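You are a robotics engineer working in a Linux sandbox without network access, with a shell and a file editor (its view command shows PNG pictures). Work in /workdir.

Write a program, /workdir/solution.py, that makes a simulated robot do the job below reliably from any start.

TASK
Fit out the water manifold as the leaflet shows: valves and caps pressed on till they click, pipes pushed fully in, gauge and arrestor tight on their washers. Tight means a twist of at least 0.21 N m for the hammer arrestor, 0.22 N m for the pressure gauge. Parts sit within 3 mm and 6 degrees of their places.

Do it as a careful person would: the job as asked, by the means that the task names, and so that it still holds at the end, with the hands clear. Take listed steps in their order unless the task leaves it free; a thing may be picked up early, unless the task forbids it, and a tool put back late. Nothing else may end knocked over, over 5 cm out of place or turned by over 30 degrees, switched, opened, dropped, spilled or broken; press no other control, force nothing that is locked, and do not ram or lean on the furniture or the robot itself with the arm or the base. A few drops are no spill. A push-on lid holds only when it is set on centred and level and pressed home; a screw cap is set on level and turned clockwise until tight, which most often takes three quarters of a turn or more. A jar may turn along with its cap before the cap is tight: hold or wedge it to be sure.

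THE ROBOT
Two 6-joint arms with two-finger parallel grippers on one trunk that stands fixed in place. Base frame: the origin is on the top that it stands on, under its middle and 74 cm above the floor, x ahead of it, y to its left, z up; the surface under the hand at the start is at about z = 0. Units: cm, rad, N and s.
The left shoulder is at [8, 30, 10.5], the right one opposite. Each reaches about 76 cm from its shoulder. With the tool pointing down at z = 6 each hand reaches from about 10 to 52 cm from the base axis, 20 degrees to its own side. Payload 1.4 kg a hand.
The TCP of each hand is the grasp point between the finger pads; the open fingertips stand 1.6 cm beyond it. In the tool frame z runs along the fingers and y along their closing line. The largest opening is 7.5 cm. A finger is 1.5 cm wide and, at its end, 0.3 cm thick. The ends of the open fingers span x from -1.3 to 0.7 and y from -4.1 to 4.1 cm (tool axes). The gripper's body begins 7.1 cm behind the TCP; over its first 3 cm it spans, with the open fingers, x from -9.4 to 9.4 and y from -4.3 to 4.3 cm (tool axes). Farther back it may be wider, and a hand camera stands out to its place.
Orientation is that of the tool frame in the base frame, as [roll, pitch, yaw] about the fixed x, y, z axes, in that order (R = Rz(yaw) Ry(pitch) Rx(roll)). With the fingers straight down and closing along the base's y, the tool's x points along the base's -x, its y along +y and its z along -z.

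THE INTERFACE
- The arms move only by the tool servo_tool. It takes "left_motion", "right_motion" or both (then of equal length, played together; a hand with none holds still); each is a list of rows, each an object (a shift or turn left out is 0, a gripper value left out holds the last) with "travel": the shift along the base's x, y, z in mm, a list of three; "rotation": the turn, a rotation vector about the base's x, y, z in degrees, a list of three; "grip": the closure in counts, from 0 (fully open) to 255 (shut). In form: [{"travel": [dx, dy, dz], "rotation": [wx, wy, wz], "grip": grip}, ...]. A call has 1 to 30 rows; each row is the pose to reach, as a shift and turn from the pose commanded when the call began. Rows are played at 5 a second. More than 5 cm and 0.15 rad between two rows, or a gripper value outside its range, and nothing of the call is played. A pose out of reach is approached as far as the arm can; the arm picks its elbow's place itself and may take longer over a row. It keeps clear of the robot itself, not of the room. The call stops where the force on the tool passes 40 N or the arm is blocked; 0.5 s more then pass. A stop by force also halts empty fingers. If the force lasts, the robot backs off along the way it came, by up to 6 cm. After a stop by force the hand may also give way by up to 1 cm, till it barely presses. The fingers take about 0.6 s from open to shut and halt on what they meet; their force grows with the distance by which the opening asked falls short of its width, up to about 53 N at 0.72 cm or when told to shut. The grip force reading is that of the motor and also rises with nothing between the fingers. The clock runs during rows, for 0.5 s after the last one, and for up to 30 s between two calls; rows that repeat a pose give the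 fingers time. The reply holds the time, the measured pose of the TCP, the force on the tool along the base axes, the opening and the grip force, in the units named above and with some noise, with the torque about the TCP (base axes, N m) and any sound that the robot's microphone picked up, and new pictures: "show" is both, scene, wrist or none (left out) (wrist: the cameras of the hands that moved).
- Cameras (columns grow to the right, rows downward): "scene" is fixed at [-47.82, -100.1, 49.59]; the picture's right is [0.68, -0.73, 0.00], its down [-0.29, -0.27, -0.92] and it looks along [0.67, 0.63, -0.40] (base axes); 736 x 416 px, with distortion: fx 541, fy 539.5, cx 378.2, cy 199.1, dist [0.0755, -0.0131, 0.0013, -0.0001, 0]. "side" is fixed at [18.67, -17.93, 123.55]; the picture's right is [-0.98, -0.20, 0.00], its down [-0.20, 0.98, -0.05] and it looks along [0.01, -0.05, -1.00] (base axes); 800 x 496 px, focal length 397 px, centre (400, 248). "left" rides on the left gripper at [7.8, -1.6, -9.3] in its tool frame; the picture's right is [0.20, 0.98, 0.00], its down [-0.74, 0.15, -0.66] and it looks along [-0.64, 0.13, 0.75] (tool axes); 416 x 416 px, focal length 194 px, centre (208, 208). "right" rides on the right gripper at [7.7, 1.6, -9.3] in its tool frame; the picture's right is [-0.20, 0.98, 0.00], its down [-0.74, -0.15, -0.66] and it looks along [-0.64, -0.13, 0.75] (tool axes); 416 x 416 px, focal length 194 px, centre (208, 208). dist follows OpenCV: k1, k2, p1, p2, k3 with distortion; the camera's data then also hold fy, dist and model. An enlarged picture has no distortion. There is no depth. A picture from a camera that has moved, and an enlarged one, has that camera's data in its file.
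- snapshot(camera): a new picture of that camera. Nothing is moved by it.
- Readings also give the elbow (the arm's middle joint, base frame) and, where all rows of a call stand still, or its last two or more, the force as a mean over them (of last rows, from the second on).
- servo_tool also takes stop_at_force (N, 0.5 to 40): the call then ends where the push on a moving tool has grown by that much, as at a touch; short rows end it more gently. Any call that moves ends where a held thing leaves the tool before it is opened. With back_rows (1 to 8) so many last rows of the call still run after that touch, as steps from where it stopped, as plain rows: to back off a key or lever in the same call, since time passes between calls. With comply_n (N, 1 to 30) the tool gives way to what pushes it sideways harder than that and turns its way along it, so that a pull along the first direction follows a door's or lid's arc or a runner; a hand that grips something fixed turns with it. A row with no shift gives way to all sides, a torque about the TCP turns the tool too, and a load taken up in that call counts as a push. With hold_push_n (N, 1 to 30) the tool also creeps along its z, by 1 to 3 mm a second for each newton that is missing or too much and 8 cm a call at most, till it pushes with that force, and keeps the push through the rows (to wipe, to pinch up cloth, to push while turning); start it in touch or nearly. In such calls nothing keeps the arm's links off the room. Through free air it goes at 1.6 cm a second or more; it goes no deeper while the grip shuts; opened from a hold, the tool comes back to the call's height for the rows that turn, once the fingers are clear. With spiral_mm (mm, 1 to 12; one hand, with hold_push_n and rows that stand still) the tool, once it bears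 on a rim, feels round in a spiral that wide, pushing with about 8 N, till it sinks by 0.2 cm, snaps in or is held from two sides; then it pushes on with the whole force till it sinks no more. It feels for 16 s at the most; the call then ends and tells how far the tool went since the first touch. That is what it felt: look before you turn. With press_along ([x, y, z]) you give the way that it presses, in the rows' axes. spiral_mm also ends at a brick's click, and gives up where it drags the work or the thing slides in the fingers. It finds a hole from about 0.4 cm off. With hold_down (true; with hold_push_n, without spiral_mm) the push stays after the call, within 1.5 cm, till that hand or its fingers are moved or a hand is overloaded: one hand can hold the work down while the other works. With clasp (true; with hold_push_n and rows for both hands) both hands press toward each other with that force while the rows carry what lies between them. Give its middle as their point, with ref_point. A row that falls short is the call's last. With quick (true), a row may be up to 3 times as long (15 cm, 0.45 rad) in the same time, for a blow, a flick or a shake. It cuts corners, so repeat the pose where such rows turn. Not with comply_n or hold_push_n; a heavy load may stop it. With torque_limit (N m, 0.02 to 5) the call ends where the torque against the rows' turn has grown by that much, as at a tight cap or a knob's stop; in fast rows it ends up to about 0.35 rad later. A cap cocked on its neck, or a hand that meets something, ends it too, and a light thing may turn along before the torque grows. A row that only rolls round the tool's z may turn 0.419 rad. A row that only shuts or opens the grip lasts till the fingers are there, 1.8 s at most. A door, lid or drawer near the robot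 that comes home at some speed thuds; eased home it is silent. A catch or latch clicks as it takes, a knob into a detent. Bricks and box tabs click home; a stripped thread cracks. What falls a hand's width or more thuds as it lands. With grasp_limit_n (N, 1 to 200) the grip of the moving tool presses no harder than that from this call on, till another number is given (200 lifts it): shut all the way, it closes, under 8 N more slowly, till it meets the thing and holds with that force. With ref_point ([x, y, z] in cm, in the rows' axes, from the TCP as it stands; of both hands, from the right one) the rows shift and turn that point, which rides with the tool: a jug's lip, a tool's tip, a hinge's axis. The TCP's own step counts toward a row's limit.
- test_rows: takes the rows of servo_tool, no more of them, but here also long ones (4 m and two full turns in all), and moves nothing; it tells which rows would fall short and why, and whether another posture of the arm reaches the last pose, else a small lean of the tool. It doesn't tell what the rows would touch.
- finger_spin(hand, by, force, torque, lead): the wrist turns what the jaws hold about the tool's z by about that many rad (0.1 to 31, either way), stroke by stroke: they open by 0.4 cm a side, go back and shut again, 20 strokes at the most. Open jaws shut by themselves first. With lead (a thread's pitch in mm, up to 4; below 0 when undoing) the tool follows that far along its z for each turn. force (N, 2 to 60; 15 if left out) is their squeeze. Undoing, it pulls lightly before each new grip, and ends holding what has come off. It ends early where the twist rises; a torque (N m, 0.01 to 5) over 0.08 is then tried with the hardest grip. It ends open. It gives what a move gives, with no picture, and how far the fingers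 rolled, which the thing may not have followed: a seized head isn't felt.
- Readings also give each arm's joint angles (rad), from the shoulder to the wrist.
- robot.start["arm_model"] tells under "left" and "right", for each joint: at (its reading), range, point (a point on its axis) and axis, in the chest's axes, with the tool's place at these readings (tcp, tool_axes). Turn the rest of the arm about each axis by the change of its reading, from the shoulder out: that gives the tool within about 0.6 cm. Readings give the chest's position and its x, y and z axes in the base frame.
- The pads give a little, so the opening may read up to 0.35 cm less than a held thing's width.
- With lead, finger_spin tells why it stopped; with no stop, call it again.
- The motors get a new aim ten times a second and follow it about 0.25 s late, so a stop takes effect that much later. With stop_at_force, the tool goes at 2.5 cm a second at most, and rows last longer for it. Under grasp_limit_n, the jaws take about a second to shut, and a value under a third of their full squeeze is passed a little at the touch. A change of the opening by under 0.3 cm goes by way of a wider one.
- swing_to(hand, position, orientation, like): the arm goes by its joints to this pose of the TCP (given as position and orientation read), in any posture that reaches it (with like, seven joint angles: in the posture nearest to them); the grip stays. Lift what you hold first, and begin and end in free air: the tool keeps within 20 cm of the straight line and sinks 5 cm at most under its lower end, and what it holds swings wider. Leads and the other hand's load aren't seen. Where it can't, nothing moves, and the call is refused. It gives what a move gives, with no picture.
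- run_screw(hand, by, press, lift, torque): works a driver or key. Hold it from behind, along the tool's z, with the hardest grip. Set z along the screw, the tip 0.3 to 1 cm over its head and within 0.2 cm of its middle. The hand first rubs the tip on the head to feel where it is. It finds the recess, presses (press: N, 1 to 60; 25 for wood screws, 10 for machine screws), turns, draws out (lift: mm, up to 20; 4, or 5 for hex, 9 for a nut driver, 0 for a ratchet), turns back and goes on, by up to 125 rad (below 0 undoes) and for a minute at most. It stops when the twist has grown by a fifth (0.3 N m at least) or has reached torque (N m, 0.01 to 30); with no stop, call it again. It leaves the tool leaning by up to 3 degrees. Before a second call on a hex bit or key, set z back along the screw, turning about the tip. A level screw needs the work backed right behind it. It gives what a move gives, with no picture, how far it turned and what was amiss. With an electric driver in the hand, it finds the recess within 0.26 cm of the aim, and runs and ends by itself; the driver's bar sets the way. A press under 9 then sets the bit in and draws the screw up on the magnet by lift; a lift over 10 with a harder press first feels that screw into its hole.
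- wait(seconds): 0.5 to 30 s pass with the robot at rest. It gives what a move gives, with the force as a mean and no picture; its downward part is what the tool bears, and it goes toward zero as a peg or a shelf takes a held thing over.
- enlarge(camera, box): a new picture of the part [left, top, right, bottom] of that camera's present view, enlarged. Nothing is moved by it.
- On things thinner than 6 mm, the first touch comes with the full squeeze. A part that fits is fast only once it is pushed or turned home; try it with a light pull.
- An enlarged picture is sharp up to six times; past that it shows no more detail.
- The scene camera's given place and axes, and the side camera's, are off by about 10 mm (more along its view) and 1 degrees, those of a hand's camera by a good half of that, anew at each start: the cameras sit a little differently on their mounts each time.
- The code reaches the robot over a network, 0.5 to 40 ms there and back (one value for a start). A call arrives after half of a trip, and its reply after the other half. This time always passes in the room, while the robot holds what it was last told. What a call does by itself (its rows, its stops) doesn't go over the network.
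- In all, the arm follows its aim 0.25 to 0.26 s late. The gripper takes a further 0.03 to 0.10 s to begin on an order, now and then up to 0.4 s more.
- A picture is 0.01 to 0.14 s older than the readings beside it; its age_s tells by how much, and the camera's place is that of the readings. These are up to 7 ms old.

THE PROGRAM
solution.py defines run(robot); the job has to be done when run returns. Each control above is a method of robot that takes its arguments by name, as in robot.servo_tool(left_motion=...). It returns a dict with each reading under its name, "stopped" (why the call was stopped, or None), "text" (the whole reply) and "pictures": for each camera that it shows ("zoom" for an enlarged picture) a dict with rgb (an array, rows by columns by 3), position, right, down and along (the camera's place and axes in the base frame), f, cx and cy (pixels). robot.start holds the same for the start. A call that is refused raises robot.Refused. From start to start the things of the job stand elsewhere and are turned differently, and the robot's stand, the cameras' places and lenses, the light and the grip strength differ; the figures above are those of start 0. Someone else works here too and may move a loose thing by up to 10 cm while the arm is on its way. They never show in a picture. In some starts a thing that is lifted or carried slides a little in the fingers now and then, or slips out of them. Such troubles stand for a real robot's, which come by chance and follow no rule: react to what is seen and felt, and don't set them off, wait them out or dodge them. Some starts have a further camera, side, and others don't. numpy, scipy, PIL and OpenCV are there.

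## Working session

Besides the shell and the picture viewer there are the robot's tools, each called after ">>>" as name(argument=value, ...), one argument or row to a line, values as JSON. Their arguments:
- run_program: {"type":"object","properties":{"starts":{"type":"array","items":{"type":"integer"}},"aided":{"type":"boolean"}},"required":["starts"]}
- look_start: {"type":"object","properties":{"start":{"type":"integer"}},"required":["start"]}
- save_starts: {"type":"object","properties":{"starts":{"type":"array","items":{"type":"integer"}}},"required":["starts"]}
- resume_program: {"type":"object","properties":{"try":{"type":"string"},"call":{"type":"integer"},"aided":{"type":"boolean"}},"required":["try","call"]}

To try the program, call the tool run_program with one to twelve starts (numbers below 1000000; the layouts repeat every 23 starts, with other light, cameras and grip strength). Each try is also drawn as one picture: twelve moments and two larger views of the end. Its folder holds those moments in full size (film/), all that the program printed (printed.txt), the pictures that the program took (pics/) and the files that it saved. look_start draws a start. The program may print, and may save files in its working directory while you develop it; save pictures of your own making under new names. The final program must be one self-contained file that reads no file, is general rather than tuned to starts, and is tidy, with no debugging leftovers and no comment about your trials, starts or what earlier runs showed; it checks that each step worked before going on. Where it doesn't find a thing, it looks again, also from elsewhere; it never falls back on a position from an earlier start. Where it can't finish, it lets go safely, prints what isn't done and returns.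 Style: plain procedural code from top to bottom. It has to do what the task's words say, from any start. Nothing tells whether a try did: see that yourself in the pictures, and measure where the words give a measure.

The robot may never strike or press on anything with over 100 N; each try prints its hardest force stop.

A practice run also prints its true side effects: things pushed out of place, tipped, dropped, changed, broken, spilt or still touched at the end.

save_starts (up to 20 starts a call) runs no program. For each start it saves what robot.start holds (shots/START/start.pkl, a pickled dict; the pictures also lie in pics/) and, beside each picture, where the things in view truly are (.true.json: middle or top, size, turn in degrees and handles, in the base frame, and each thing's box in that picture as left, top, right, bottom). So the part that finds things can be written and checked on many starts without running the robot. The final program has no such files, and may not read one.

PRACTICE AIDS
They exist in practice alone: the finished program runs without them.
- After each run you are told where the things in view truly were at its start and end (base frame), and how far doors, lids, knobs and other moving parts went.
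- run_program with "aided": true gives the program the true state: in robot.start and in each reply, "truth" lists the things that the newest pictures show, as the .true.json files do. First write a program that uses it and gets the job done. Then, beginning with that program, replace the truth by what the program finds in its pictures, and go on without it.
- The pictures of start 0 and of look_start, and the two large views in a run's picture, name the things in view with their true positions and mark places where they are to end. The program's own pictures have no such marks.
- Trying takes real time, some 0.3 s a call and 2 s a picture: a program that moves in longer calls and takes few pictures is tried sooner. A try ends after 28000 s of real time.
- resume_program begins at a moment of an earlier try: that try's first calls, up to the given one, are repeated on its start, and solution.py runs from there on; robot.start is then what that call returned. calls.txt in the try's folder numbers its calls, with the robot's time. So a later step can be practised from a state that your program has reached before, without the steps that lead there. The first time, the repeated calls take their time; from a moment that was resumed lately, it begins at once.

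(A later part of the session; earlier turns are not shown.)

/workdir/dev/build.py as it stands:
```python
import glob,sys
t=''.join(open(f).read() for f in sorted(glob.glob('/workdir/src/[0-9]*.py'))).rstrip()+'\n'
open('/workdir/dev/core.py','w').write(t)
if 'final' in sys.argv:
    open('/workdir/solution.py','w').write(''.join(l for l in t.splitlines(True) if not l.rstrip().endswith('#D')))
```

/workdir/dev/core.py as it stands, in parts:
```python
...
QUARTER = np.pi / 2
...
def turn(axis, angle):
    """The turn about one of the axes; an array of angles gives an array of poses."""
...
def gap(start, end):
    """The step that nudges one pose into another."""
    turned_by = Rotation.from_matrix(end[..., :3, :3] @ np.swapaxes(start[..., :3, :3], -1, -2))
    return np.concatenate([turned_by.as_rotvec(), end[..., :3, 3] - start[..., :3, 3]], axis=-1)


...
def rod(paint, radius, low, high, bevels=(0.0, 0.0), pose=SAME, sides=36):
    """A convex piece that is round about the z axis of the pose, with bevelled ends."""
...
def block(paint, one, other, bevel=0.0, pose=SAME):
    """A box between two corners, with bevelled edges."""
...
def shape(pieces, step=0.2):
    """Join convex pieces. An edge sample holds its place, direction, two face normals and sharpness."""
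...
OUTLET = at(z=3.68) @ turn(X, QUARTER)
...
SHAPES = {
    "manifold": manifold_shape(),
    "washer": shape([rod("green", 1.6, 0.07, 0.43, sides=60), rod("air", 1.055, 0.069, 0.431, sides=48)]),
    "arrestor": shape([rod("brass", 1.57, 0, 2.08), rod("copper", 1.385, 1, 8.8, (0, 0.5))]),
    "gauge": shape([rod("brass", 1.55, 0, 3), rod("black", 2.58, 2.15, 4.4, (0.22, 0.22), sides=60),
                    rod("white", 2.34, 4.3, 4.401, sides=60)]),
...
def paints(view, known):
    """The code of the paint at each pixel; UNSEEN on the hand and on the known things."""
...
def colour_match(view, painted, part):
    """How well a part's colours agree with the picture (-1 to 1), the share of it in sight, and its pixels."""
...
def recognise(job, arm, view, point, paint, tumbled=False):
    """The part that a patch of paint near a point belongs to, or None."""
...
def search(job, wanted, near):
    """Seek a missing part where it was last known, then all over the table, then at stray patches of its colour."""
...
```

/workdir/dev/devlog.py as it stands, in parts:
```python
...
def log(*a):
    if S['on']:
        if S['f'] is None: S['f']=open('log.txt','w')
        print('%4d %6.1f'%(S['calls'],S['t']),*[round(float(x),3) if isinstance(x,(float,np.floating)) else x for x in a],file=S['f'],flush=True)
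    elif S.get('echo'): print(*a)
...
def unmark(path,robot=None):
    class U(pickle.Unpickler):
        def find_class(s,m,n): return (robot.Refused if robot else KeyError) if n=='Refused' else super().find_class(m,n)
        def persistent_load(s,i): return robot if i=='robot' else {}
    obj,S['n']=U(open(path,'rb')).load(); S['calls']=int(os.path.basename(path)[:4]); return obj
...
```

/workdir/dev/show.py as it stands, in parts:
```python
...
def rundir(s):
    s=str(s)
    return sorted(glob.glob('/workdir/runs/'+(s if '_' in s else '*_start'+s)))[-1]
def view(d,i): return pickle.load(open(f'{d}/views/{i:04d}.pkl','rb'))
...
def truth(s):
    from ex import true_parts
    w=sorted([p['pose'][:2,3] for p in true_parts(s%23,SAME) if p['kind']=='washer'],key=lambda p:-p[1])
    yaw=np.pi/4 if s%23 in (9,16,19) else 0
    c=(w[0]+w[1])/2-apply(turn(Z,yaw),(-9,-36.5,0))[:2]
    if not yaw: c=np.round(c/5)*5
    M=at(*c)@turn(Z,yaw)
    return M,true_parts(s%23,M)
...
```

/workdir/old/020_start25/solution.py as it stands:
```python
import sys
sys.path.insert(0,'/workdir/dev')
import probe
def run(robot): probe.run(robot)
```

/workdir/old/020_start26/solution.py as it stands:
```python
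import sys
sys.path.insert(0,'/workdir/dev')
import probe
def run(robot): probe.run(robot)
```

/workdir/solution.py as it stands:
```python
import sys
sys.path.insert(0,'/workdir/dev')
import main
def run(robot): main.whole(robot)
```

View /workdir/runs/035_start124/film.png

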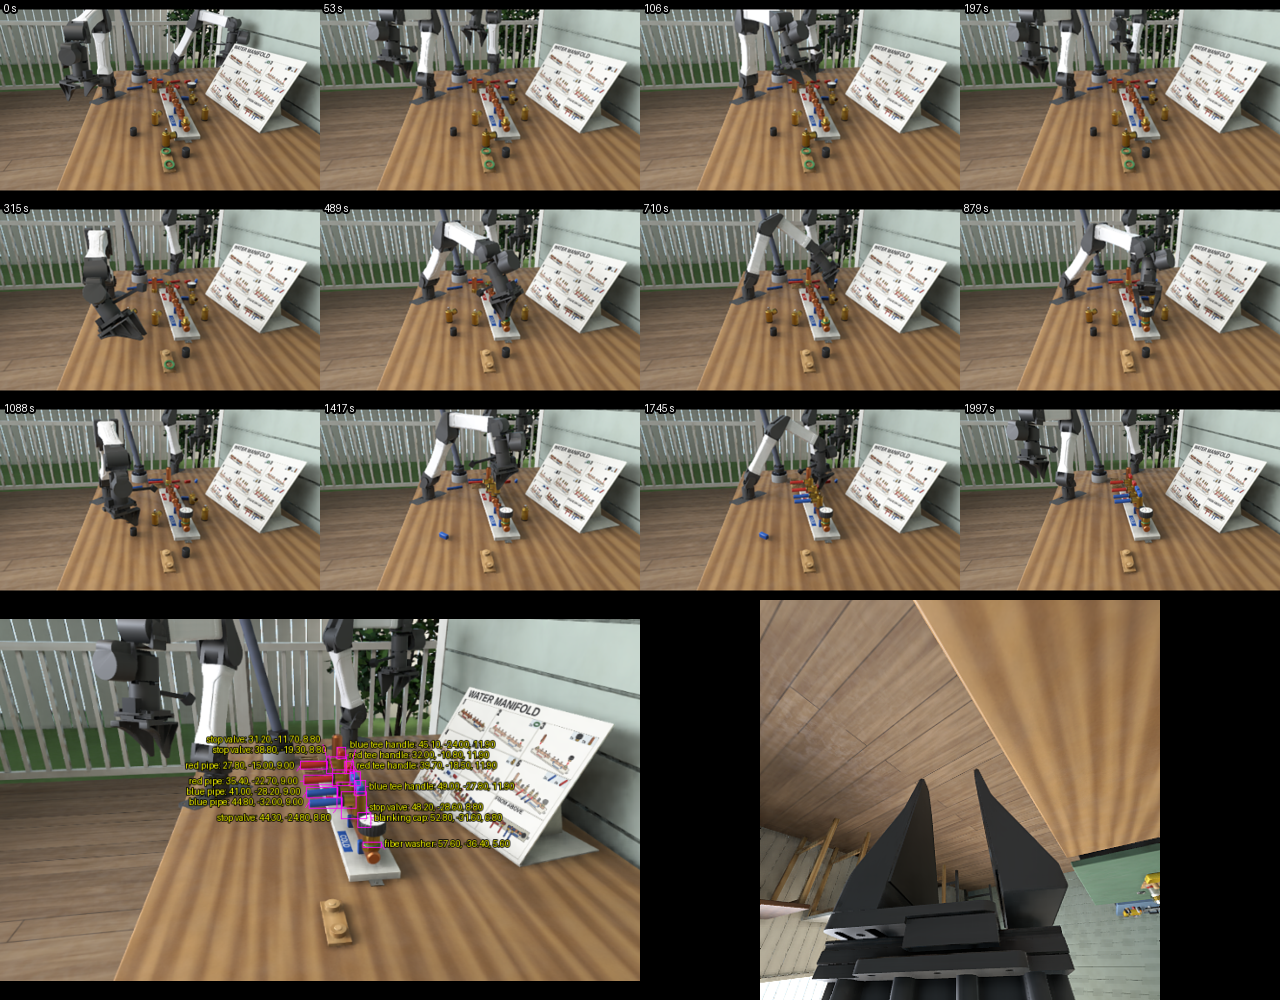

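```bash
cd /workdir && cat dev/lg; W=220 dev/lg 121 1098 1470 'guess|follow|calibrate| fix ' | head -90
```

```text
#!/bin/bash
# lg START [from to] : short log
d=$(ls -d /workdir/runs/*_start$1 2>/dev/null | tail -1); [[ $1 == *_* ]] && d=/workdir/runs/$1
awk -v a=${2:-0} -v b=${3:-99999} '$1>=a && $1<=b' $d/log.txt | grep -Ev "${4:-guess|follow|calibrate|travel|  fix|found}" | sed -E 's/ +/ /g; s/\[ /[/g; s/ \]/]/g; s/np.float64//g; s/([0-9]\.[0-9]{3})[0-9]+/\1/g' | cut -c1-${W:-170}
1098 1001.4 IN PLACE pipe 274 0.308 0.308 0.762 [-0. -0.44 -0.02 -0.14 0.04 -0.02]
1098 1001.4 STEP 11 pipe red 3.9
1177 1001.4 plan pipe 958 590 [19.52] right 1.6 [0.12 17.12] [1.12 0.66 1.34 1.17 -0.1 1.08 0.39 -0.18 2.21 1.43 0.43 0.44]
1181 1001.4 plan pipe 7290 593 [19.52 19.89 25.92 31.93] right 1.6 [0.12 17.12] [1.12 0.66 1.34 1.17 -0.1 1.08 0.39 -0.18 2.21 1.43 0.43 0.44]
1184 1001.4 plan pipe 958 590 [19.52] right 1.6 [0.12 17.12] [1.12 0.66 1.34 1.17 -0.1 1.08 0.39 -0.18 2.21 1.43 0.43 0.44]
1188 1001.4 plan pipe 7980 593 [19.52 19.89 25.92 31.93] right 1.6 [0.12 17.12] [1.12 0.66 1.34 1.17 -0.1 1.08 0.39 -0.18 2.21 1.43 0.43 0.44]
1191 1001.4 plan pipe 958 590 [19.52] right 1.6 [0.12 17.12] [1.12 0.66 1.34 1.17 -0.1 1.08 0.39 -0.18 2.21 1.43 0.43 0.44]
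1195 1001.4 plan pipe 7290 593 [19.52 19.89 25.92 31.93] right 1.6 [0.12 17.12] [1.12 0.66 1.34 1.17 -0.1 1.08 0.39 -0.18 2.21 1.43 0.43 0.44]
1198 1001.4 plan pipe 958 590 [19.52] right 1.6 [0.12 17.12] [1.12 0.66 1.34 1.17 -0.1 1.08 0.39 -0.18 2.21 1.43 0.43 0.44]
1202 1001.4 plan pipe 7290 593 [19.52 19.89 25.92 31.93] right 1.6 [0.12 17.12] [1.12 0.66 1.34 1.17 -0.1 1.08 0.39 -0.18 2.21 1.43 0.43 0.44]
1205 1001.4 plan pipe 958 590 [19.52] right 1.6 [0.12 17.12] [1.12 0.66 1.34 1.17 -0.1 1.08 0.39 -0.18 2.21 1.43 0.43 0.44]
1208 1001.4 plan pipe 8186 593 [19.52 19.88 25.9 31.92] right 1.6 [0.12 17.12] [1.12 0.66 1.34 1.17 -0.1 1.08 0.39 -0.18 2.21 1.43 0.43 0.44]
1211 1001.4 plan pipe 958 590 [19.52] right 1.6 [0.12 17.12] [1.12 0.66 1.34 1.17 -0.1 1.08 0.39 -0.18 2.21 1.43 0.43 0.44]
1215 1001.4 plan pipe 7290 593 [19.52 19.89 25.92 31.93] right 1.6 [0.12 17.12] [1.12 0.66 1.34 1.17 -0.1 1.08 0.39 -0.18 2.21 1.43 0.43 0.44]
1215 1001.4 MOVE pipe right 1.6 19.525 True [-5.54 43.53 1.68] [-1. -0. -0.] [1.12 0.66 1.34 1.17 -0.1 1.08]
1219 1001.4 travel right [1.12 0.64 1.25 1.28 -0.1 1.08] [0. 10.36 3.61]
1226 1052.2 found blue pipe [-5.2 27.29 0.72] 279
1227 1052.2 check_place pipe 280 0.641 [-0. -0.02 0.03 0.02 -0.06 0.] [-5.52 43.48 1.68]
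1230 1056.5 check_place pipe 281 0.775 [0. -0. -0.15 0.16 -0.04 -0.01] [-5.36 43.43 1.67]
1230 1056.5 close_in [0.07 -0.02 0.06] [0.2 1.6 3.3]
1232 1059.5 touch [-0.1 -0.13 0.25] [1.2 3.8 7.4]
1233 1060.9 shut 1.48
1235 1063.0 check_hold pipe 282 0.516 0.533 [0.15 0.64 -1.71 -0.13 0.02 -0.05] [-1.24 0.03 1.05] 1.48
1235 1063.0 travel right [0.54 -0.37 2.24 1.57 0.46 0.64] None
1235 1063.0 ERROR travel
1235 1063.0 ASIDE
1235 1063.0 travel right [-1.71 0.22 1.88 1.04 -0.07 1.43] [3.29 22.27 2.49]
1238 1074.1 check_hold pipe 283 0.712 0.76 [-0.04 -0.12 0.45 0.01 -0.02 -0.01] [-1.23 0.01 1.04] 1.44
1240 1077.6 DOWN [-19. -27. 0.8] [0.01 0. 0. 0.02 0.19 0.01]
1244 1082.0 check_place pipe 284 0.53 [0. 0.02 -0.34 0.15 0.24 0.02] [-18.85 -26.76 0.82]
1244 1082.0 STEP 11 pipe red 3.9
1245 1082.0 plan pipe 706 276 [25.52] right 1.6 [0.15 23.08] [-1.72 0.25 1.98 0.91 -0.08 1.4 0.39 -0.18 2.21 1.43 0.43 0.44]
1364 1082.0 plan pipe 7040 651 [25.52 25.77 31.77 37.78] right 1.6 [0.15 23.08] [-1.72 0.25 1.98 0.91 -0.08 1.4 0.39 -0.18 2.21 1.43 0.43 0.44]
1364 1082.0 MOVE pipe right 1.6 25.519 True [-18.85 -26.76 0.82] [1. 0. -0.] [-1.72 0.25 1.98 0.91 -0.08 1.4]
1364 1082.0 travel right [-1.71 0.21 1.9 1.03 -0.08 1.4] [0. 0.17 0.]
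1374 1094.0 check_place pipe 292 0.553 [0. 0.02 -0.31 -0.17 -0.09 -0.02] [-19.02 -26.84 0.8]
1377 1098.2 check_place pipe 293 0.657 [-0. 0. -0.02 -0.04 0.04 -0.] [-19.05 -26.81 0.79]
1377 1098.2 close_in [0.05 0.06 -0.11] [0.3 -0.4 1.8]
1379 1101.2 touch [0.12 0.18 -0.2] [-0.5 -1.1 5.3]
1380 1102.5 shut 1.48
1382 1104.3 check_hold pipe 294 0.718 0.794 [0.06 -1.62 -0.55 0.01 -0.01 -0.02] [-1.08 -0.01 0.63] 1.48
1382 1104.3 travel right [0.46 -0.29 2.23 1.56 0.42 0.54] None
1382 1104.3 ERROR travel
1382 1104.3 ASIDE
1382 1104.3 travel right [-1.73 0.24 1.89 1.03 -0.11 1.38] [0. 0.21 0.]
1384 1106.4 check_hold pipe 295 0.714 0.789 [0.01 -0.04 -0.08 -0. 0. 0.] [-1.09 -0.01 0.63] 1.48
1386 1110.0 DOWN [-19. -27. 0.8] [0.01 0. -0. 0.08 0.25 0.]
1390 1114.4 check_place pipe 296 0.525 [0. 0.02 -0.32 0.22 0.33 0.01] [-18.78 -26.67 0.81]
1390 1114.4 STEP 11 pipe red 3.9
1390 1114.4 plan pipe 692 270 [31.48] right 1.6 [0.15 29.04] [-1.71 0.25 1.98 0.91 -0.08 1.4 0.39 -0.18 2.21 1.43 0.43 0.44]
1406 1114.4 plan pipe 7026 661 [31.48 33.75 39.76 45.77] right 1.6 [0.15 29.04] [-1.71 0.25 1.98 0.91 -0.08 1.4 0.39 -0.18 2.21 1.43 0.43 0.44]
1406 1114.4 MOVE pipe right 1.6 31.478 True [-18.78 -26.67 0.81] [1. 0. -0.] [-1.71 0.25 1.98 0.91 -0.08 1.4]
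1406 1114.4 travel right [-1.71 0.21 1.91 1.03 -0.08 1.4] [0. 0.21 0.]
1411 1124.2 check_place pipe 299 0.534 [0. 0.02 -0.03 -0.01 -0.03 -0.] [-18.78 -26.69 0.8]
1414 1127.7 check_place pipe 300 0.674 [0. 0. 0.14 0.03 -0.02 -0.01] [-18.76 -26.71 0.79]
1414 1127.7 close_in [0.1 -0.21 -0.08] [0.4 -0.8 1.6]
1416 1130.7 touch [0.07 0.22 -0.17] [-0.1 -2.4 4.6]
1417 1132.1 shut 1.44
1419 1133.8 check_hold pipe 301 0.708 0.773 [0.09 -1.48 -1. -0.1 -0. -0.07] [-1.15 0. 0.61] 1.44
1419 1133.8 travel right [0.46 -0.3 2.24 1.56 0.42 0.56] None
1419 1133.8 ERROR travel
1419 1133.8 ASIDE
1419 1133.8 travel right [-1.73 0.23 1.89 1.03 -0.11 1.39] [0. 0.22 0.]
1421 1135.9 check_hold pipe 302 0.72 0.786 [-0. 0.01 0.03 0. -0. -0.01] [-1.15 0. 0.6] 1.44
1423 1139.5 DOWN [-19. -27. 0.8] [0.01 -0. 0. -0. 0.16 0.01]
1427 1143.9 check_place pipe 303 0.538 [0. 0.02 -0.31 0.17 0.53 0.02] [-18.83 -26.47 0.82]
1427 1143.9 STEP 11 pipe red 3.9
1427 1143.9 plan pipe 706 276 [37.42] right 1.6 [0.15 34.98] [-1.72 0.24 1.99 0.91 -0.08 1.39 0.39 -0.18 2.21 1.43 0.43 0.44]
1432 1143.9 plan pipe 7040 683 [37.42 37.22 42.78 48.79] right 1.6 [0.41 0.24 0.14 30.09] [-1.43 0.24 1.96 0.99 0.36 1.69 0.85 0.83 1.06 0.9 0.01 0.03]
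1432 1143.9 MOVE pipe right 1.6 37.224 False [-18.83 -26.47 0.82] [1. 0. -0.] [-1.43 0.24 1.96 0.99 0.36 1.69]
1432 1143.9 travel right [-1.43 0.21 1.87 1.11 0.36 1.69] [0.65 3.37 0.]
1442 1153.8 check_place pipe 311 0.508 [0. 0.03 -0.16 -0.09 -0.05 -0.05] [-18.92 -26.52 0.77]
1445 1158.1 check_place pipe 312 0.634 [-0. 0. -0.15 -0.1 0.02 -0.01] [-19.02 -26.5 0.75]
1445 1158.1 close_in [0.05 -0.08 0.] [-0.4 -0.1 2.2]
1447 1161.1 touch [0.02 0.1 -0.01] [1.5 -1.5 6.4]
1448 1162.4 shut 1.48
1450 1164.2 check_hold pipe 313 0.663 0.713 [-0.17 -0.56 -0.46 -0.09 0.01 -0.07] [-2.18 0.01 1.62] 1.44
1450 1164.2 travel right [0.86 0.84 0.93 1.04 0.02 0.03] [2.43 17.21 7.24]
1453 1177.0 check_hold pipe 314 0.6 0.622 [-0.17 1.31 -0.5 0.05 0.03 0.07] [-2.13 0.03 1.69] 1.44
1455 1182.8 DOWN [16. 45. 0.8] [-0.01 0.01 0. -0.2 -0.26 -0.18]
1459 1188.5 check_place pipe 315 0.571 [0. -0. -0.18 0.12 -0.61 -0.07] [16.12 44.39 0.73]
1459 1188.5 STEP 11 pipe red 3.9
1459 1188.5 plan pipe 705 359 [30.57] left 1.6 [0.14 30.09] [-0.5 0.61 1.43 1.1 -0.09 -1.23 -1.28 0.74 1.17 0.47 0.13 -1.32]
```

```bash
cd /workdir && W=220 dev/lg 134 805 890 'guess|follow|calibrate| fix ' | head -50; W=220 dev/lg 127 1019 1060 'guess|follow|calibrate| fix ' | head -30
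```

```text
 805 1163.6 IN PLACE valve 226 0.471 0.471 0.409 [-0.01 0.08 -0.03 0.02 -0.01 -0.08]
 805 1163.6 STEP 8 valve -3.9
 807 1163.6 plan valve 7519 10 [inf 13.14 18.01 24.02] right 2.8 [1.69 2.65 0.26 2.23] [-0.48 0.94 0.97 0.39 0.11 0.15 1.26 -0.13 2.38 1.3 -0.8 -1.97]
 809 1163.6 plan valve 7523 38 [inf inf 37.74 43.75] right 2.4 [12.08 10.71 0.08 0.15 0.19 2.23] [-0. 1.16 0.84 0.13 0.05 -1.47 1.27 0.83 1.33 0.54 0.98 -0.45]
 809 1163.6 MOVE valve right 2.8 13.137 False [-14.6 -42.6 3.39] [-0. 0. 1.] [-0.48 0.94 0.97 0.39 0.11 0.15]
 811 1163.6 travel right [-0.48 0.94 0.76 0.61 0.11 0.15] [0. 11.69 11.05]
 816 1173.0 check_place valve 229 0.394 [0.01 -0. -11.53 -0.1 0.03 -0.05] [-14.93 -41.39 -0.04]
 819 1179.9 check_place valve 230 0.72 [0. 0. -0.81 -0. -0.08 0.01] [-14.93 -41.46 -0.04]
 819 1179.9 close_in [0.21 -0.11 -0.08] [0.2 0.4 1.6]
 820 1181.4 shut 2.7
 822 1185.1 check_hold valve 231 0.482 0.546 [0.16 1.08 0.27 0.06 -0.01 -0.07] [3.19 0.01 3.28] 2.7
 823 1185.1 travel right [1.24 -0.15 2.29 1.46 -0.8 -2.03] None
 823 1185.1 ERROR travel
 823 1185.1 ASIDE
 824 1185.1 travel right [1.02 0.32 1.84 0.19 0.38 0.42] [10.31 13.07 2.35]
 827 1195.2 check_hold valve 232 0.429 0.524 [0.01 0.18 -0.24 -0.01 -0.01 0.02] [3.18 -0.01 3.29] 2.69
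 829 1198.7 DOWN [16. 27. 0.] [-0. 0.01 -0. -0.18 -0.16 -0.12]
 833 1203.4 check_place valve 233 0.45 [-0.01 0.01 -2.22 -0.21 -0.32 -0.13] [15.79 26.68 -0.13]
 833 1203.4 STEP 8 valve -3.9
 836 1203.4 plan valve 7687 15 [inf 8.89 14.87 20.88] left 2.8 [0.11 0.1 0.15 2.23] [-0.51 0.42 1.66 1.04 0.05 -1.05 -1.43 0.73 1.14 1.23 0.05 -0.7]
 837 1203.4 plan valve 7341 47 [inf 71.57 38.69 44.7] right 2.4 [12.08 11.72 0.01 0.15 0.19 2.23] [-0. 1.16 0.84 0.13 0.05 -1.47 1.33 0.48 2.06 -0.34 0.48 -1.17]
 837 1203.4 MOVE valve left 2.8 8.888 False [16.93 26.32 3.39] [-0. 0. 1.] [-0.51 0.42 1.66 1.04 0.05 -1.05]
 840 1206.2 travel right [-1.2 -0.3 1.87 1.48 0. 0.] [2.83 12.69 0.]
 845 1212.4 travel left [-0.51 0.38 1.46 1.27 0.05 -1.05] [2.28 9.43 3.64]
 851 1219.6 check_place valve 237 0.355 [0.05 0.03 -179.05 -0.08 0.16 -0.04] [15.71 26.84 -0.04]
 852 1219.6 check_place valve 238 0.482 [0.33 -0.8 0.01 0.05 0.02 0.06] [15.77 26.86 0.02]
 852 1219.6 STEP 8 valve -3.9
 852 1219.6 plan valve 268 6 [6.65] right 2.8 [3.02 0.41] [0.93 0.71 1.16 0.97 0.15 0.5 0.12 0.4 1.43 1.08 -0.2 -0.55]
 852 1219.6 MOVE valve right 2.8 6.648 True [14.56 27.18 3.39] [-0.01 0.01 1.] [0.93 0.71 1.16 0.97 0.15 0.5]
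 852 1219.6 travel left [1.2 -0.3 1.87 1.48 0. 0.] [3.38 9.41 2.21]
 857 1226.1 travel right [0.93 0.72 0.93 1.19 0.14 0.5] [0. 13.55 6.1]
 861 1234.2 check_place valve 240 0.531 [-0.35 0.61 -0.01 0. 0.02 -0.05] [15.77 26.88 -0.03]
 864 1240.5 check_place valve 241 0.645 [-0.05 0.06 0.14 0. -0.03 0.03] [15.77 26.85 -0.]
 864 1240.5 close_in [-0.03 0.03 -0.25] [-0.3 2.5 1.5]
 865 1242.0 shut 2.7
 867 1244.9 check_hold valve 242 0.566 0.573 [-0. 0.25 -0.35 0.03 -0.02 -0.06] [1.58 -0.03 4.72] 2.69
 869 1244.9 travel right [0.12 0.41 1.22 1.27 -0.2 -0.54] [6.56 8.84 0.]
 871 1250.8 check_hold valve 243 0.532 0.53 [0. -0.07 -0.04 -0.01 0. 0.01] [1.57 -0.03 4.73] 2.69
 872 1250.8 SIGHT valve [-0.17 -0.17 4.3] [0.62 0.46 0.09] drift [0. -0.03 -0.03] [-0.8 0.4 0.1]
 875 1256.0 check_hold valve 245 0.51 0.519 [0.01 -0.01 0.04 0. -0. -0.] [1.57 -0.03 4.73] 2.69
 876 1256.0 SIGHT valve [0. -0.43 2.2] [-0.24 0.41 -0.16] drift [0.1 0.16 -0.01] [4. -0.7 5.9]
 879 1261.7 check_hold valve 247 0.507 0.511 [0. 0.01 0.02 0. -0. -0.] [1.57 -0.03 4.73] 2.69
 880 1261.7 SIGHT valve [-0. 0.01 0.99] [-0.01 0.87 0.03] drift [0.1 0.15 0.04] [4.8 0. 0.8]
 881 1263.5 >> servo_tool heard: snap
 881 1263.5 push 8.0 [0.11 -0.18 -0.08] [-0.28 0.89 -0.06] [3.6 0.8 6.5]
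 883 1264.8 check_hold valve 249 0.499 0.512 [-0.01 -0.64 0.05 -0.05 0. 0.02] [1.53 -0.03 4.75] 2.7
 884 1264.8 SIGHT valve [0.02 -0. 0.] [-0.26 0.19 -0.1] drift [0.01 0.01 -0.] [-3.9 -0.7 -1.7]
 888 1270.7 IN PLACE valve 251 0.43 0.43 0.347 [0.02 -0.07 -0.34 0. -0.02 0.01]
 888 1270.7 STEP 9 valve -9.3
1019 947.5 IN PLACE pipe 221 0.324 0.324 0.755 [-0. -0.23 0.01 -0.09 0.02 -0.02]
1019 947.5 STEP 11 pipe red 3.9
1039 947.5 plan pipe 1562 87 [4.3] right 1.6 [0.51 3.69] [1.32 0. 2.23 0.98 -0.18 -1.88 0.22 -0.39 2.22 1.17 0.03 0.16]
1039 947.5 MOVE pipe right 1.6 4.296 True [-19.45 23.73 1.] [-1. -0. 0.] [1.32 0. 2.23 0.98 -0.18 -1.88]
1040 947.5 travel right [1.32 -0.04 2.14 1.11 -0.18 -1.89] None
1040 947.5 ERROR travel
1041 947.5 check_place pipe 222 NO
1042 947.5 travel right [-1.7 0.35 1.1 1.48 0. 0.] [0.76 12.54 0.]
1051 953.4 travel left [-1.35 0.42 1.23 1.45 0.01 -1.15] [0. 11.33 0.]
1056 958.2 found red pipe [-19.45 23.79 0.97] 226
1056 958.2 STEP 11 pipe red 3.9
```

```bash
cd /workdir && cat dev/show.py; grep -E "found +valve" runs/035_start134/log.txt | cut -c1-120; python dev/show.py 134 229 230 231 233 237 238
```

```text
import sys,os,glob,pickle; sys.path.insert(0,'/workdir/dev')
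os.environ['OPENBLAS_NUM_THREADS']='1'
from core import *; from vw import sheet; import devlog
def rundir(s):
    s=str(s)
    return sorted(glob.glob('/workdir/runs/'+(s if '_' in s else '*_start'+s)))[-1]
def view(d,i): return pickle.load(open(f'{d}/views/{i:04d}.pkl','rb'))
def over(v,fits,k=2):
    im=cv2.resize(v['rgb'],None,fx=k,fy=k,interpolation=cv2.INTER_CUBIC)
    for eye,kind,pose in fits:
        w=dict(v,eye=eye)
        for u in (outline(w,kind,pose,hand_in(w),500)[1]+.5)*k-.5: cv2.circle(im,tuple(int(round(x)) for x in u),1,(0,255,0),-1)
    cv2.putText(im,str(v['id']),(5,15*k),0,.5*k,(255,255,0),k)
    return im
def truth(s):
    from ex import true_parts
    w=sorted([p['pose'][:2,3] for p in true_parts(s%23,SAME) if p['kind']=='washer'],key=lambda p:-p[1])
    yaw=np.pi/4 if s%23 in (9,16,19) else 0
    c=(w[0]+w[1])/2-apply(turn(Z,yaw),(-9,-36.5,0))[:2]
    if not yaw: c=np.round(c/5)*5
    M=at(*c)@turn(Z,yaw)
    return M,true_parts(s%23,M)
if __name__=='__main__':
    os.system("rm -f /workdir/v/a.png")
    d=rundir(sys.argv[1]); ims=[]
    for a in sys.argv[2:]:
        i=int(a.rstrip('r')); ims.append(over(view(d,i),[] if a[-1]=='r' else [devlog.unmark(f) for f in glob.glob(f'{d}/marks/*_fit{i:04d}*.pkl')]))
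    c=min(4,len(ims)); sheet(ims,c,'a',.5 if c>2 else .75)
 110  126.2  found  valve [ 8.62 -5.91 -0.2 ] 50
 118  130.3  found  valve [-13.53  -3.27   0.07] 56
 119  130.3  found  valve [-14.83 -41.42  -0.06] 57
 120  130.3  found  valve [ 12.46 -36.49  -0.34] 58
```

View /workdir/v/a.png

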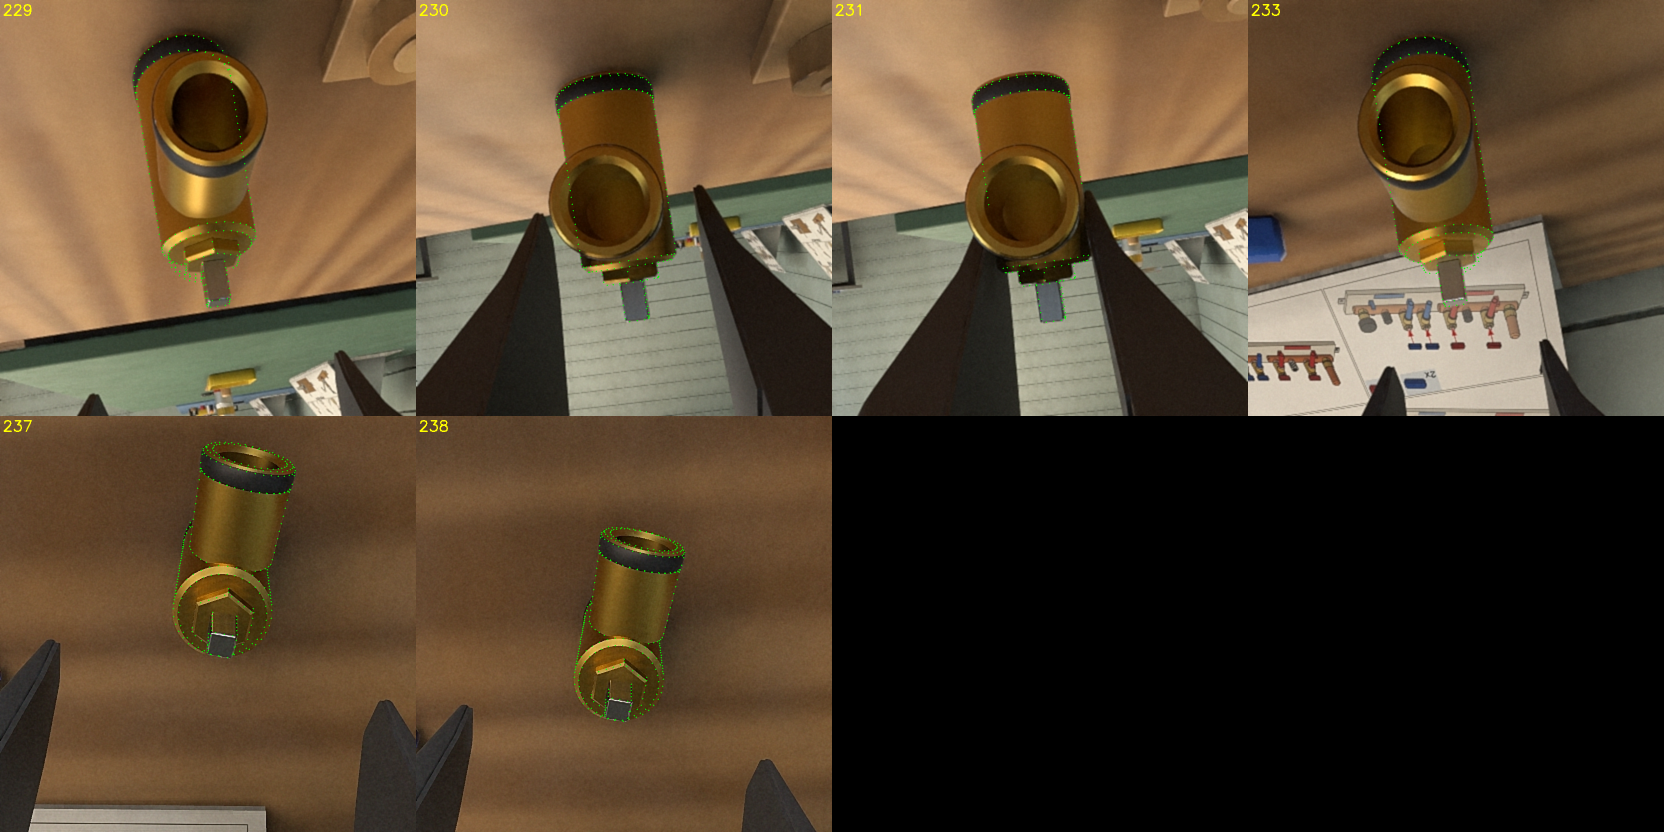

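```bash
cd /workdir && grep -E "guess (229|233|237|57) " runs/035_start134/log.txt | cut -c1-150; cat dev/dry.py; cat dev/ed.py; grep -h "check_place valve" runs/035_*/log.txt | awk '{print $6}' | sort -n | tr '\n' ' '
```

```text
 119  130.3     guess 57 brass valve 0.426 0.46 1.0 336.538 [-14.83 -41.4   -0.05] [ 0. -0.  1.] [ 0.99 -0.12]
 119  130.3     guess 57 brass valve 0.404 0.504 1.0 357.269 [-14.83 -41.42  -0.06] [ 0. -0.  1.] [0.98 0.19]
 816 1173.0     guess 229 0.394 0.59 [-0.1   0.03 -0.05]
 816 1173.0     guess 229 0.394 0.59 [-0.1   0.03 -0.05]
 816 1173.0     guess 229 0.287 0.371 [-0.1   0.02 -0.05]
 816 1173.0     guess 229 0.298 0.197 [-0.1   0.03 -0.04]
 816 1173.0     guess 229 0.275 0.173 [-0.1   0.03 -0.04]
 816 1173.0     guess 229 0.234 0.163 [-0.1   0.03 -0.04]
 816 1173.0     guess 229 0.23 0.134 [-0.1   0.03 -0.04]
 816 1173.0     guess 229 0.306 0.122 [-0.1   0.03 -0.04]
 816 1173.0     guess 229 0.197 0.12 [-0.11  0.03 -0.04]
 816 1173.0     guess 229 0.215 0.139 [-0.1   0.03 -0.04]
 816 1173.0     guess 229 0.267 0.19 [-0.1   0.03 -0.04]
 816 1173.0     guess 229 0.28 0.233 [-0.1   0.02 -0.05]
 816 1173.0     guess 229 0.356 0.551 [-0.1   0.03 -0.05]
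 833 1203.4     guess 233 0.449 0.671 [-0.21 -0.32 -0.13]
 833 1203.4     guess 233 0.45 0.67 [-0.21 -0.32 -0.13]
 851 1219.6     guess 237 0.224 0.305 [-0.06  0.15 -0.07]
 851 1219.6     guess 237 0.174 0.486 [-1.88  0.91 -0.6 ]
 851 1219.6     guess 237 0.196 0.302 [-0.09  0.16  0.01]
 851 1219.6     guess 237 0.177 0.184 [-0.07  0.15 -0.02]
 851 1219.6     guess 237 0.192 0.129 [-0.09  0.17  0.01]
 851 1219.6     guess 237 0.182 0.111 [-0.09  0.16  0.03]
 851 1219.6     guess 237 0.161 0.266 [-0.09  0.17  0.03]
 851 1219.6     guess 237 0.444 0.628 [-0.08  0.16 -0.04]
 851 1219.6     guess 237 0.157 0.186 [-0.12  0.15  0.08]
 851 1219.6     guess 237 0.143 0.075 [-0.11  0.15  0.05]
 851 1219.6     guess 237 0.208 0.089 [-0.13  0.15  0.09]
 851 1219.6     guess 237 0.186 0.127 [-0.08  0.16 -0.  ]
 851 1219.6     guess 237 0.174 0.229 [-0.08  0.15  0.01]
import sys; sys.path.insert(0,'/workdir/dev')
import main,core,devlog,glob,show
from core import *
core.set_jaws=lambda arm,w: arm.update(width=w)
def stub(arm,path):
    job=core._job
    return '' if min(clearance(arm_balls(arm,path,7.5),body(job,arm),5),elbow_room(arm,path))>.3 else 'no'
core.objection=stub
def load(s,k=0):
    if s[0]=='L':
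        job=load('019_start25'); n=int(s[1:]); M,P=show.truth(n); rng=np.random.default_rng(n)
        for a in job['arms']:
            a['stand']=inv(M)@a['foot']@at(rng.uniform(-2,2)*(n>22)); a['trim']=a['trim']*0; a['trim'][9:12]=rng.normal(0,.04,3)*(n>22); a['joints']=a['aim']=a['berth']
        job['parts']=[dict(p,colour=p['colour'] if p['colour'] in('red','blue') else '',fitted=False,spread=ON_A_TOP) for p in P]
        job['fixtures'][1]['pose']=at(24); job['fixtures'][2]['pose']=at(40)
    else: job,n=devlog.unmark(sorted(glob.glob(show.rundir(s)+'/marks/*_job.pkl'))[k])
    for a in job['arms']:
        a['grasps']={}; a['objections']={}; a.setdefault('berth',tucked(a,-1.2))
        if 'first' not in a: a['first']=solve(inv(a['foot'])@at(39.8,29.5*a['side'],11.8)@turn(Y,np.pi)); calibrate(a)
        if s[0]=='L': a['pedestal']=a['stand']
    first=job['arms'][0]; leaning = np.array([1.7 * first["side"], 0.35, 1.1, 1.48, 0.0, 0.0])
    if (abs(tool_at(first, leaning)[:2, 3]) < np.multiply(WORKPLACE, 0.75)).all(): first['berth']=leaning
    job.setdefault('fallen',set()); core._job=job; return job
if __name__=='__main__':
    a,b=0,18
    for s in sys.argv[1:]:
        if ':' in s: a,b=map(int,s.split(':')); continue
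        print(s,main.dry(load(s),a,b).replace('2:MISSING 3:MISSING ',''),flush=True)
import glob
def F(p): return glob.glob('/workdir/src/%s*.py'%p)[0] if '/' not in str(p) else p
def sub(p,a,b):
    p=F(p); t=open(p).read(); assert t.count(a)>=1,(p,a); open(p,'w').write(t.replace(a,b))
def put(p,new):
    "replace (or append) the top-level functions given in new"
    import re
    p=F(p); t=open(p).read()
    for f in re.split(r'\n\n\n(?=def )',new.strip('\n')):
        name=re.match(r'def (\w+)',f).group(1); m=re.search(r'^def %s\(.*?\n\n\n'%name,t,re.S|re.M)
        t=t[:m.start()]+f+'\n\n\n'+t[m.end():] if m else t+f+'\n\n\n'
    open(p,'w').write(t)
def cut(p,*names):
    import re
    p=F(p); t=open(p).read()
    for name in names:
        m=re.search(r'^def %s\(.*?\n\n\n'%name,t,re.S|re.M); t=t[:m.start()]+t[m.end():]
    open(p,'w').write(t)
0.3 0.351 0.355 0.394 0.411 0.423 0.435 0.439 0.44 0.444 0.446 0.447 0.45 0.457 0.458 0.46 0.465 0.473 0.474 0.479 0.482 0.482 0.483 0.486 0.486 0.488 0.491 0.492 0.498 0.502 0.503 0.505 0.505 0.505 0.508 0.51 0.511 0.518 0.519 0.52 0.52 0.526 0.53 0.531 0.532 0.535 0.536 0.538 0.538 0.539 0.54 0.54 0.541 0.541 0.542 0.542 0.545 0.545 0.548 0.548 0.548 0.549 0.551 0.554 0.554 0.554 0.556 0.556 0.557 0.558 0.559 0.563 0.563 0.564 0.565 0.566 0.567 0.568 0.569 0.571 0.574 0.577 0.578 0.578 0.58 0.582 0.582 0.583 0.584 0.585 0.586 0.587 0.587 0.588 0.588 0.588 0.59 0.591 0.592 0.596 0.596 0.597 0.599 0.602 0.603 0.603 0.604 0.605 0.607 0.614 0.616 0.617 0.618 0.62 0.623 0.623 0.624 0.627 0.632 0.633 0.638 0.64 0.642 0.644 0.645 0.647 0.652 0.655 0.657 0.658 0.661 0.669 0.671 0.675 0.676 0.682 0.684 0.685 0.692 0.695 0.696 0.697 0.701 0.702 0.706 0.707 0.708 0.708 0.716 0.716 0.717 0.718 0.718 0.718 0.72 0.721 0.722 0.722 0.722 0.723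 0.726 0.727 0.73 0.731 0.736 0.736 0.739 0.74 0.742 0.743 0.746 0.751 0.756 0.759 0.762 0.763 0.775 0.775 0.778 0.791 0.795 0.795 0.798 0.8 0.817 
```

```bash
cd /workdir && cp -r src old/src_1640 && cat > dev/vy.py <<'E'
import sys,glob,re; sys.path.insert(0,'/workdir/dev')
import show,devlog,core
from core import *
NEW=shape([rod("black", 1.42, 0, 0.45, (0.08, 0)), rod("brass", 1.4, 0.45, 5.18, (0, 0.16)),
                    rod("brass", 0.9, 5, 5.63, pose=turn(Z, QUARTER), sides=6),
                    block("steel", (-0.33, -0.33, 5), (0.33, 0.33, 6.77)),
                    rod("brass", 1.2, 1.24, 3.31, pose=OUTLET), rod("black", 1.22, 3.31, 3.81, (0, 0.08), OUTLET),
                    rod("brass", 0.98, 3.6, 3.82, pose=OUTLET)])
OLD=SHAPES['valve']
if __name__=='__main__':
  for s in sys.argv[1:]:
    d=show.rundir(s); M,P=show.truth(int(s.split('start')[-1])); out=[]
    for l in open(d+'/log.txt'):
        m=re.search(r'found +valve .* (\d+)$',l)
        if not m: continue
        i=int(m[1]); job,name,point,paint=devlog.unmark(glob.glob(f'{d}/marks/*_rec{i:04d}.pkl')[0]); arm=[a for a in job['arms'] if a['name']==name][0]; r=[]
        for model in (OLD,NEW):
            SHAPES['valve']=model; p=recognise(job,arm,show.view(d,i),point,paint)
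            if p is None: r.append('None'); continue
            t=min((q for q in P if q['kind']=='valve'),key=lambda q:norm(q['pose'][:3,3]-p['pose'][:3,3])); g=gap(t['pose'],p['pose'])
            r.append('%.0f/%.1f'%(np.degrees(norm(g[:3])),norm(g[3:])))
        out.append('%d: %s'%(i,' > '.join(r)))
    print(s,' | '.join(out),flush=True)
E
(timeout 500 python dev/vy.py 116 117 118 121 122 123 031_start65 031_start60 031_start78 > /tmp/a.txt 2>&1 &  timeout 500 python dev/vy.py 124 125 126 127 129 134 034_start42 034_start60 034_start16 > /tmp/b.txt 2>&1; wait); cat /tmp/a.txt /tmp/b.txt
```

```text
116 52: 1/0.1 > 1/0.1 | 66: 0/0.2 > 0/0.2 | 67: 1/0.3 > 0/0.2 | 93: 0/0.1 > 1/0.1
117 62: 0/0.0 > 0/0.0 | 63: 172/0.2 > 0/0.1 | 79: 1/0.1 > 1/0.1 | 83: 0/0.1 > 0/0.1
118 67: 0/0.2 > 0/0.2 | 69: 1/0.2 > 1/0.2 | 70: 164/0.4 > 0/0.3 | 89: 0/0.3 > 0/0.3
121 57: 0/0.2 > 0/0.2 | 67: 0/0.3 > 0/0.3 | 68: 0/0.4 > 0/0.4 | 69: 177/0.5 > 0/0.3
122 52: 0/0.2 > 0/0.2 | 53: 0/0.3 > 0/0.3 | 59: 0/0.2 > 0/0.2 | 60: 0/0.2 > 0/0.3
123 54: 0/0.2 > 0/0.2 | 60: 0/0.1 > 0/0.2 | 61: 0/0.3 > 0/0.3 | 69: 0/0.1 > 0/0.1
031_start65 50: 0/0.2 > 0/0.2 | 60: 0/0.1 > 0/0.1 | 61: 173/0.3 > 0/0.2 | 62: 0/0.2 > 0/0.2
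031_start60 56: 135/0.1 > 135/0.1 | 67: 1/0.2 > 1/0.2 | 73: 1/0.2 > 1/0.2 | 80: 1/0.1 > 1/0.1 | 205: 17/12.0 > 17/12.0
031_start78 47: 0/0.4 > 0/0.4 | 48: 0/0.4 > 0/0.4 | 51: 0/0.2 > 0/0.2 | 52: 1/0.3 > 1/0.3
124 54: 0/0.3 > 0/0.3 | 55: 0/0.3 > 0/0.3 | 60: 0/0.3 > 1/0.2 | 61: 1/0.3 > 1/0.4
125 51: 0/0.2 > 0/0.1 | 59: 0/0.1 > 0/0.1 | 60: 0/0.1 > 0/0.1 | 61: 0/0.2 > 0/0.2
126 57: 0/0.1 > 0/0.1 | 60: 0/0.1 > 0/0.1 | 66: 0/0.2 > 0/0.2 | 75: 0/0.1 > 0/0.1
127 53: 1/0.1 > 1/0.1 | 54: 0/0.4 > 0/0.4 | 62: 0/0.1 > 0/0.1 | 63: 1/0.3 > 1/0.2
129 66: 1/0.3 > 1/0.3 | 82: 1/0.2 > 1/0.2 | 94: 0/0.1 > 1/0.1 | 95: 177/0.3 > 0/0.2
134 50: 0/0.2 > 0/0.2 | 56: 0/0.1 > 0/0.1 | 57: 160/0.3 > 0/0.2 | 58: 0/0.5 > 0/0.4
034_start42 47: 0/0.2 > 0/0.2 | 59: 0/0.2 > 0/0.2 | 60: 174/0.2 > 0/0.2 | 61: 0/0.4 > 0/0.3
034_start60 55: 125/0.1 > None | 63: 1/0.2 > 1/0.2 | 69: 1/0.1 > 1/0.1 | 75: 1/0.0 > 1/0.0 | 122: None > None
034_start16 55: 0/0.2 > 0/0.2 | 56: 0/0.2 > 0/0.2 | 57: 0/0.3 > 0/0.4 | 67: 0/0.5 > 0/0.5
```

```bash
cd /workdir && grep -h " leaflet" runs/03[1-5]_*/log.txt | awk '{print $4}' | sort -n | tr '\n' ' '; echo; grep -h " fingers" runs/03[1-5]_*/log.txt | awk '{print $4}' | sort -n | head -8| tr '\n' ' '; echo; for k in washer cap valve pipe handle; do echo $k; grep -h "IN PLACE $k" runs/035_*/log.txt | awk '{print $9}' | sort -n | head -4 | tr '\n' ' '; done; echo; grep -h "IN PLACE pipe" runs/035_*/log.txt | sed -E 's/[][]/ /g' | awk '{print $13}' | sort -n | tr '\n' ' '; python dev/build.py final; awk 'length>120{print FNR": "$0}' solution.py; python -m pyflakes solution.py 2>&1 | head
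```

```text
0.442 0.49 0.518 0.533 0.549 0.565 0.588 0.607 0.607 0.614 0.614 0.615 0.632 0.642 0.647 0.65 0.653 0.655 0.657 0.681 0.719 0.724 0.727 0.755 0.756 0.757 0.764 0.774 0.782 0.789 0.79 0.813 
0.445 0.457 0.457 0.469 0.496 0.503 0.503 0.504 
washer
0.552 0.556 0.558 0.567 cap
0.739 0.742 0.757 0.76 valve
0.203 0.339 0.347 0.357 pipe
0.694 0.696 0.704 0.705 handle
0.787 0.802 0.845 0.85 
-0.14 -0.13 -0.13 -0.13 -0.13 -0.12 -0.12 -0.12 -0.11 -0.1 -0.1 -0.1 -0.1 -0.1 -0.09 -0.09 -0.09 -0.09 -0.09 -0.08 -0.08 -0.07 -0.07 -0.07 -0.07 -0.06 -0.06 -0.06 -0.06 -0.06 -0.06 -0.06 -0.06 -0.05 -0.05 -0.05 -0.05 -0.05 -0.05 -0.04 -0.04 -0.04 -0.03 -0.03 -0.02 -0.01 -0.01 0.03 1049:     """What it costs that the hand, coming down to this grasp and shutting, is close to things or cannot see past them."""
1070:     """The pairs of a place and a grasp that one arm can take: their numbers, the cost, the posture there and one on the way."""
1258:     window = np.pad(small["rgb"], reach, constant_values=UNSEEN)[top:top + high + 2 * reach, left:left + wide + 2 * reach]
1281:     for part in (guesses[k] for k in np.argsort(-totals)[:12 if tumbled else 8] if totals[k] > 0.55 * totals.max() > 16):
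1384:         for posture in [craned(arm, swing) for swing in (-0.4, 0.2, 0.8, 1.4)] + [tucked(arm, 1.4 - 0.7 * k) for k in range(4)]:
1407:         for y, heading, distance in ((14, 0, 34), (-14, 0, 34), (-12, 1.5, 26), (-15, -1.5, 26), (12, -1.5, 26), (15, 1.5, 26)):
1413:     if (abs(tool_at(first, leaning)[:2, 3]) < np.multiply(WORKPLACE, 0.75)).all() and free_room(job, first, leaning) >= 2:
1577:         handy = (k for k in np.argsort(-leeway(joints)) if leeway(joints[k]) > 0 and free_room(job, arm, joints[k]) > 0.7)
1770:     free = [leeway(joints) > 0.03 and elbow_room(arm, joints) > 0 and clearance(arm_balls(arm, joints, 7.5), things) > 0.2
python3.13: No module named pyflakes
```

```bash
cd /workdir && cat > dev/vz.py <<'E'
from vy import *
R=[]
for d in sorted(glob.glob('/workdir/runs/03[15]_*')):
    for l in open(d+'/log.txt'):
        m=re.search(r'IN PLACE valve (\d+)',l)
        if not m: continue
        i=int(m[1])
        try: v=show.view(d,i); eye,kind,pose=devlog.unmark(glob.glob(f'{d}/marks/*_fit{i:04d}.pkl')[0])
        except Exception: continue
        v['eye']=eye; r=[]
        for model in (OLD,NEW):
            SHAPES['valve']=model; r.append(round(colour_match(v,paints(v,[]),dict(kind='valve',pose=pose,colour=''))[0],2))
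        R.append((float(r[1]),float(r[0]),d[-12:],i))
for r in sorted(R)[:8]: print(r)
print(len(R),np.mean([r[:2] for r in R],axis=0))
E
timeout 300 python dev/vz.py
```

```text
(0.48, 0.2, '035_start125', 189)
(0.51, 0.51, '/031_start66', 186)
(0.54, 0.33, '035_start124', 344)
(0.54, 0.35, '/031_start74', 188)
(0.54, 0.36, '035_start124', 325)
(0.55, 0.39, '035_start124', 304)
(0.57, 0.4, '035_start124', 290)
(0.58, 0.29, '/031_start68', 170)
88 [0.63 0.46]
```

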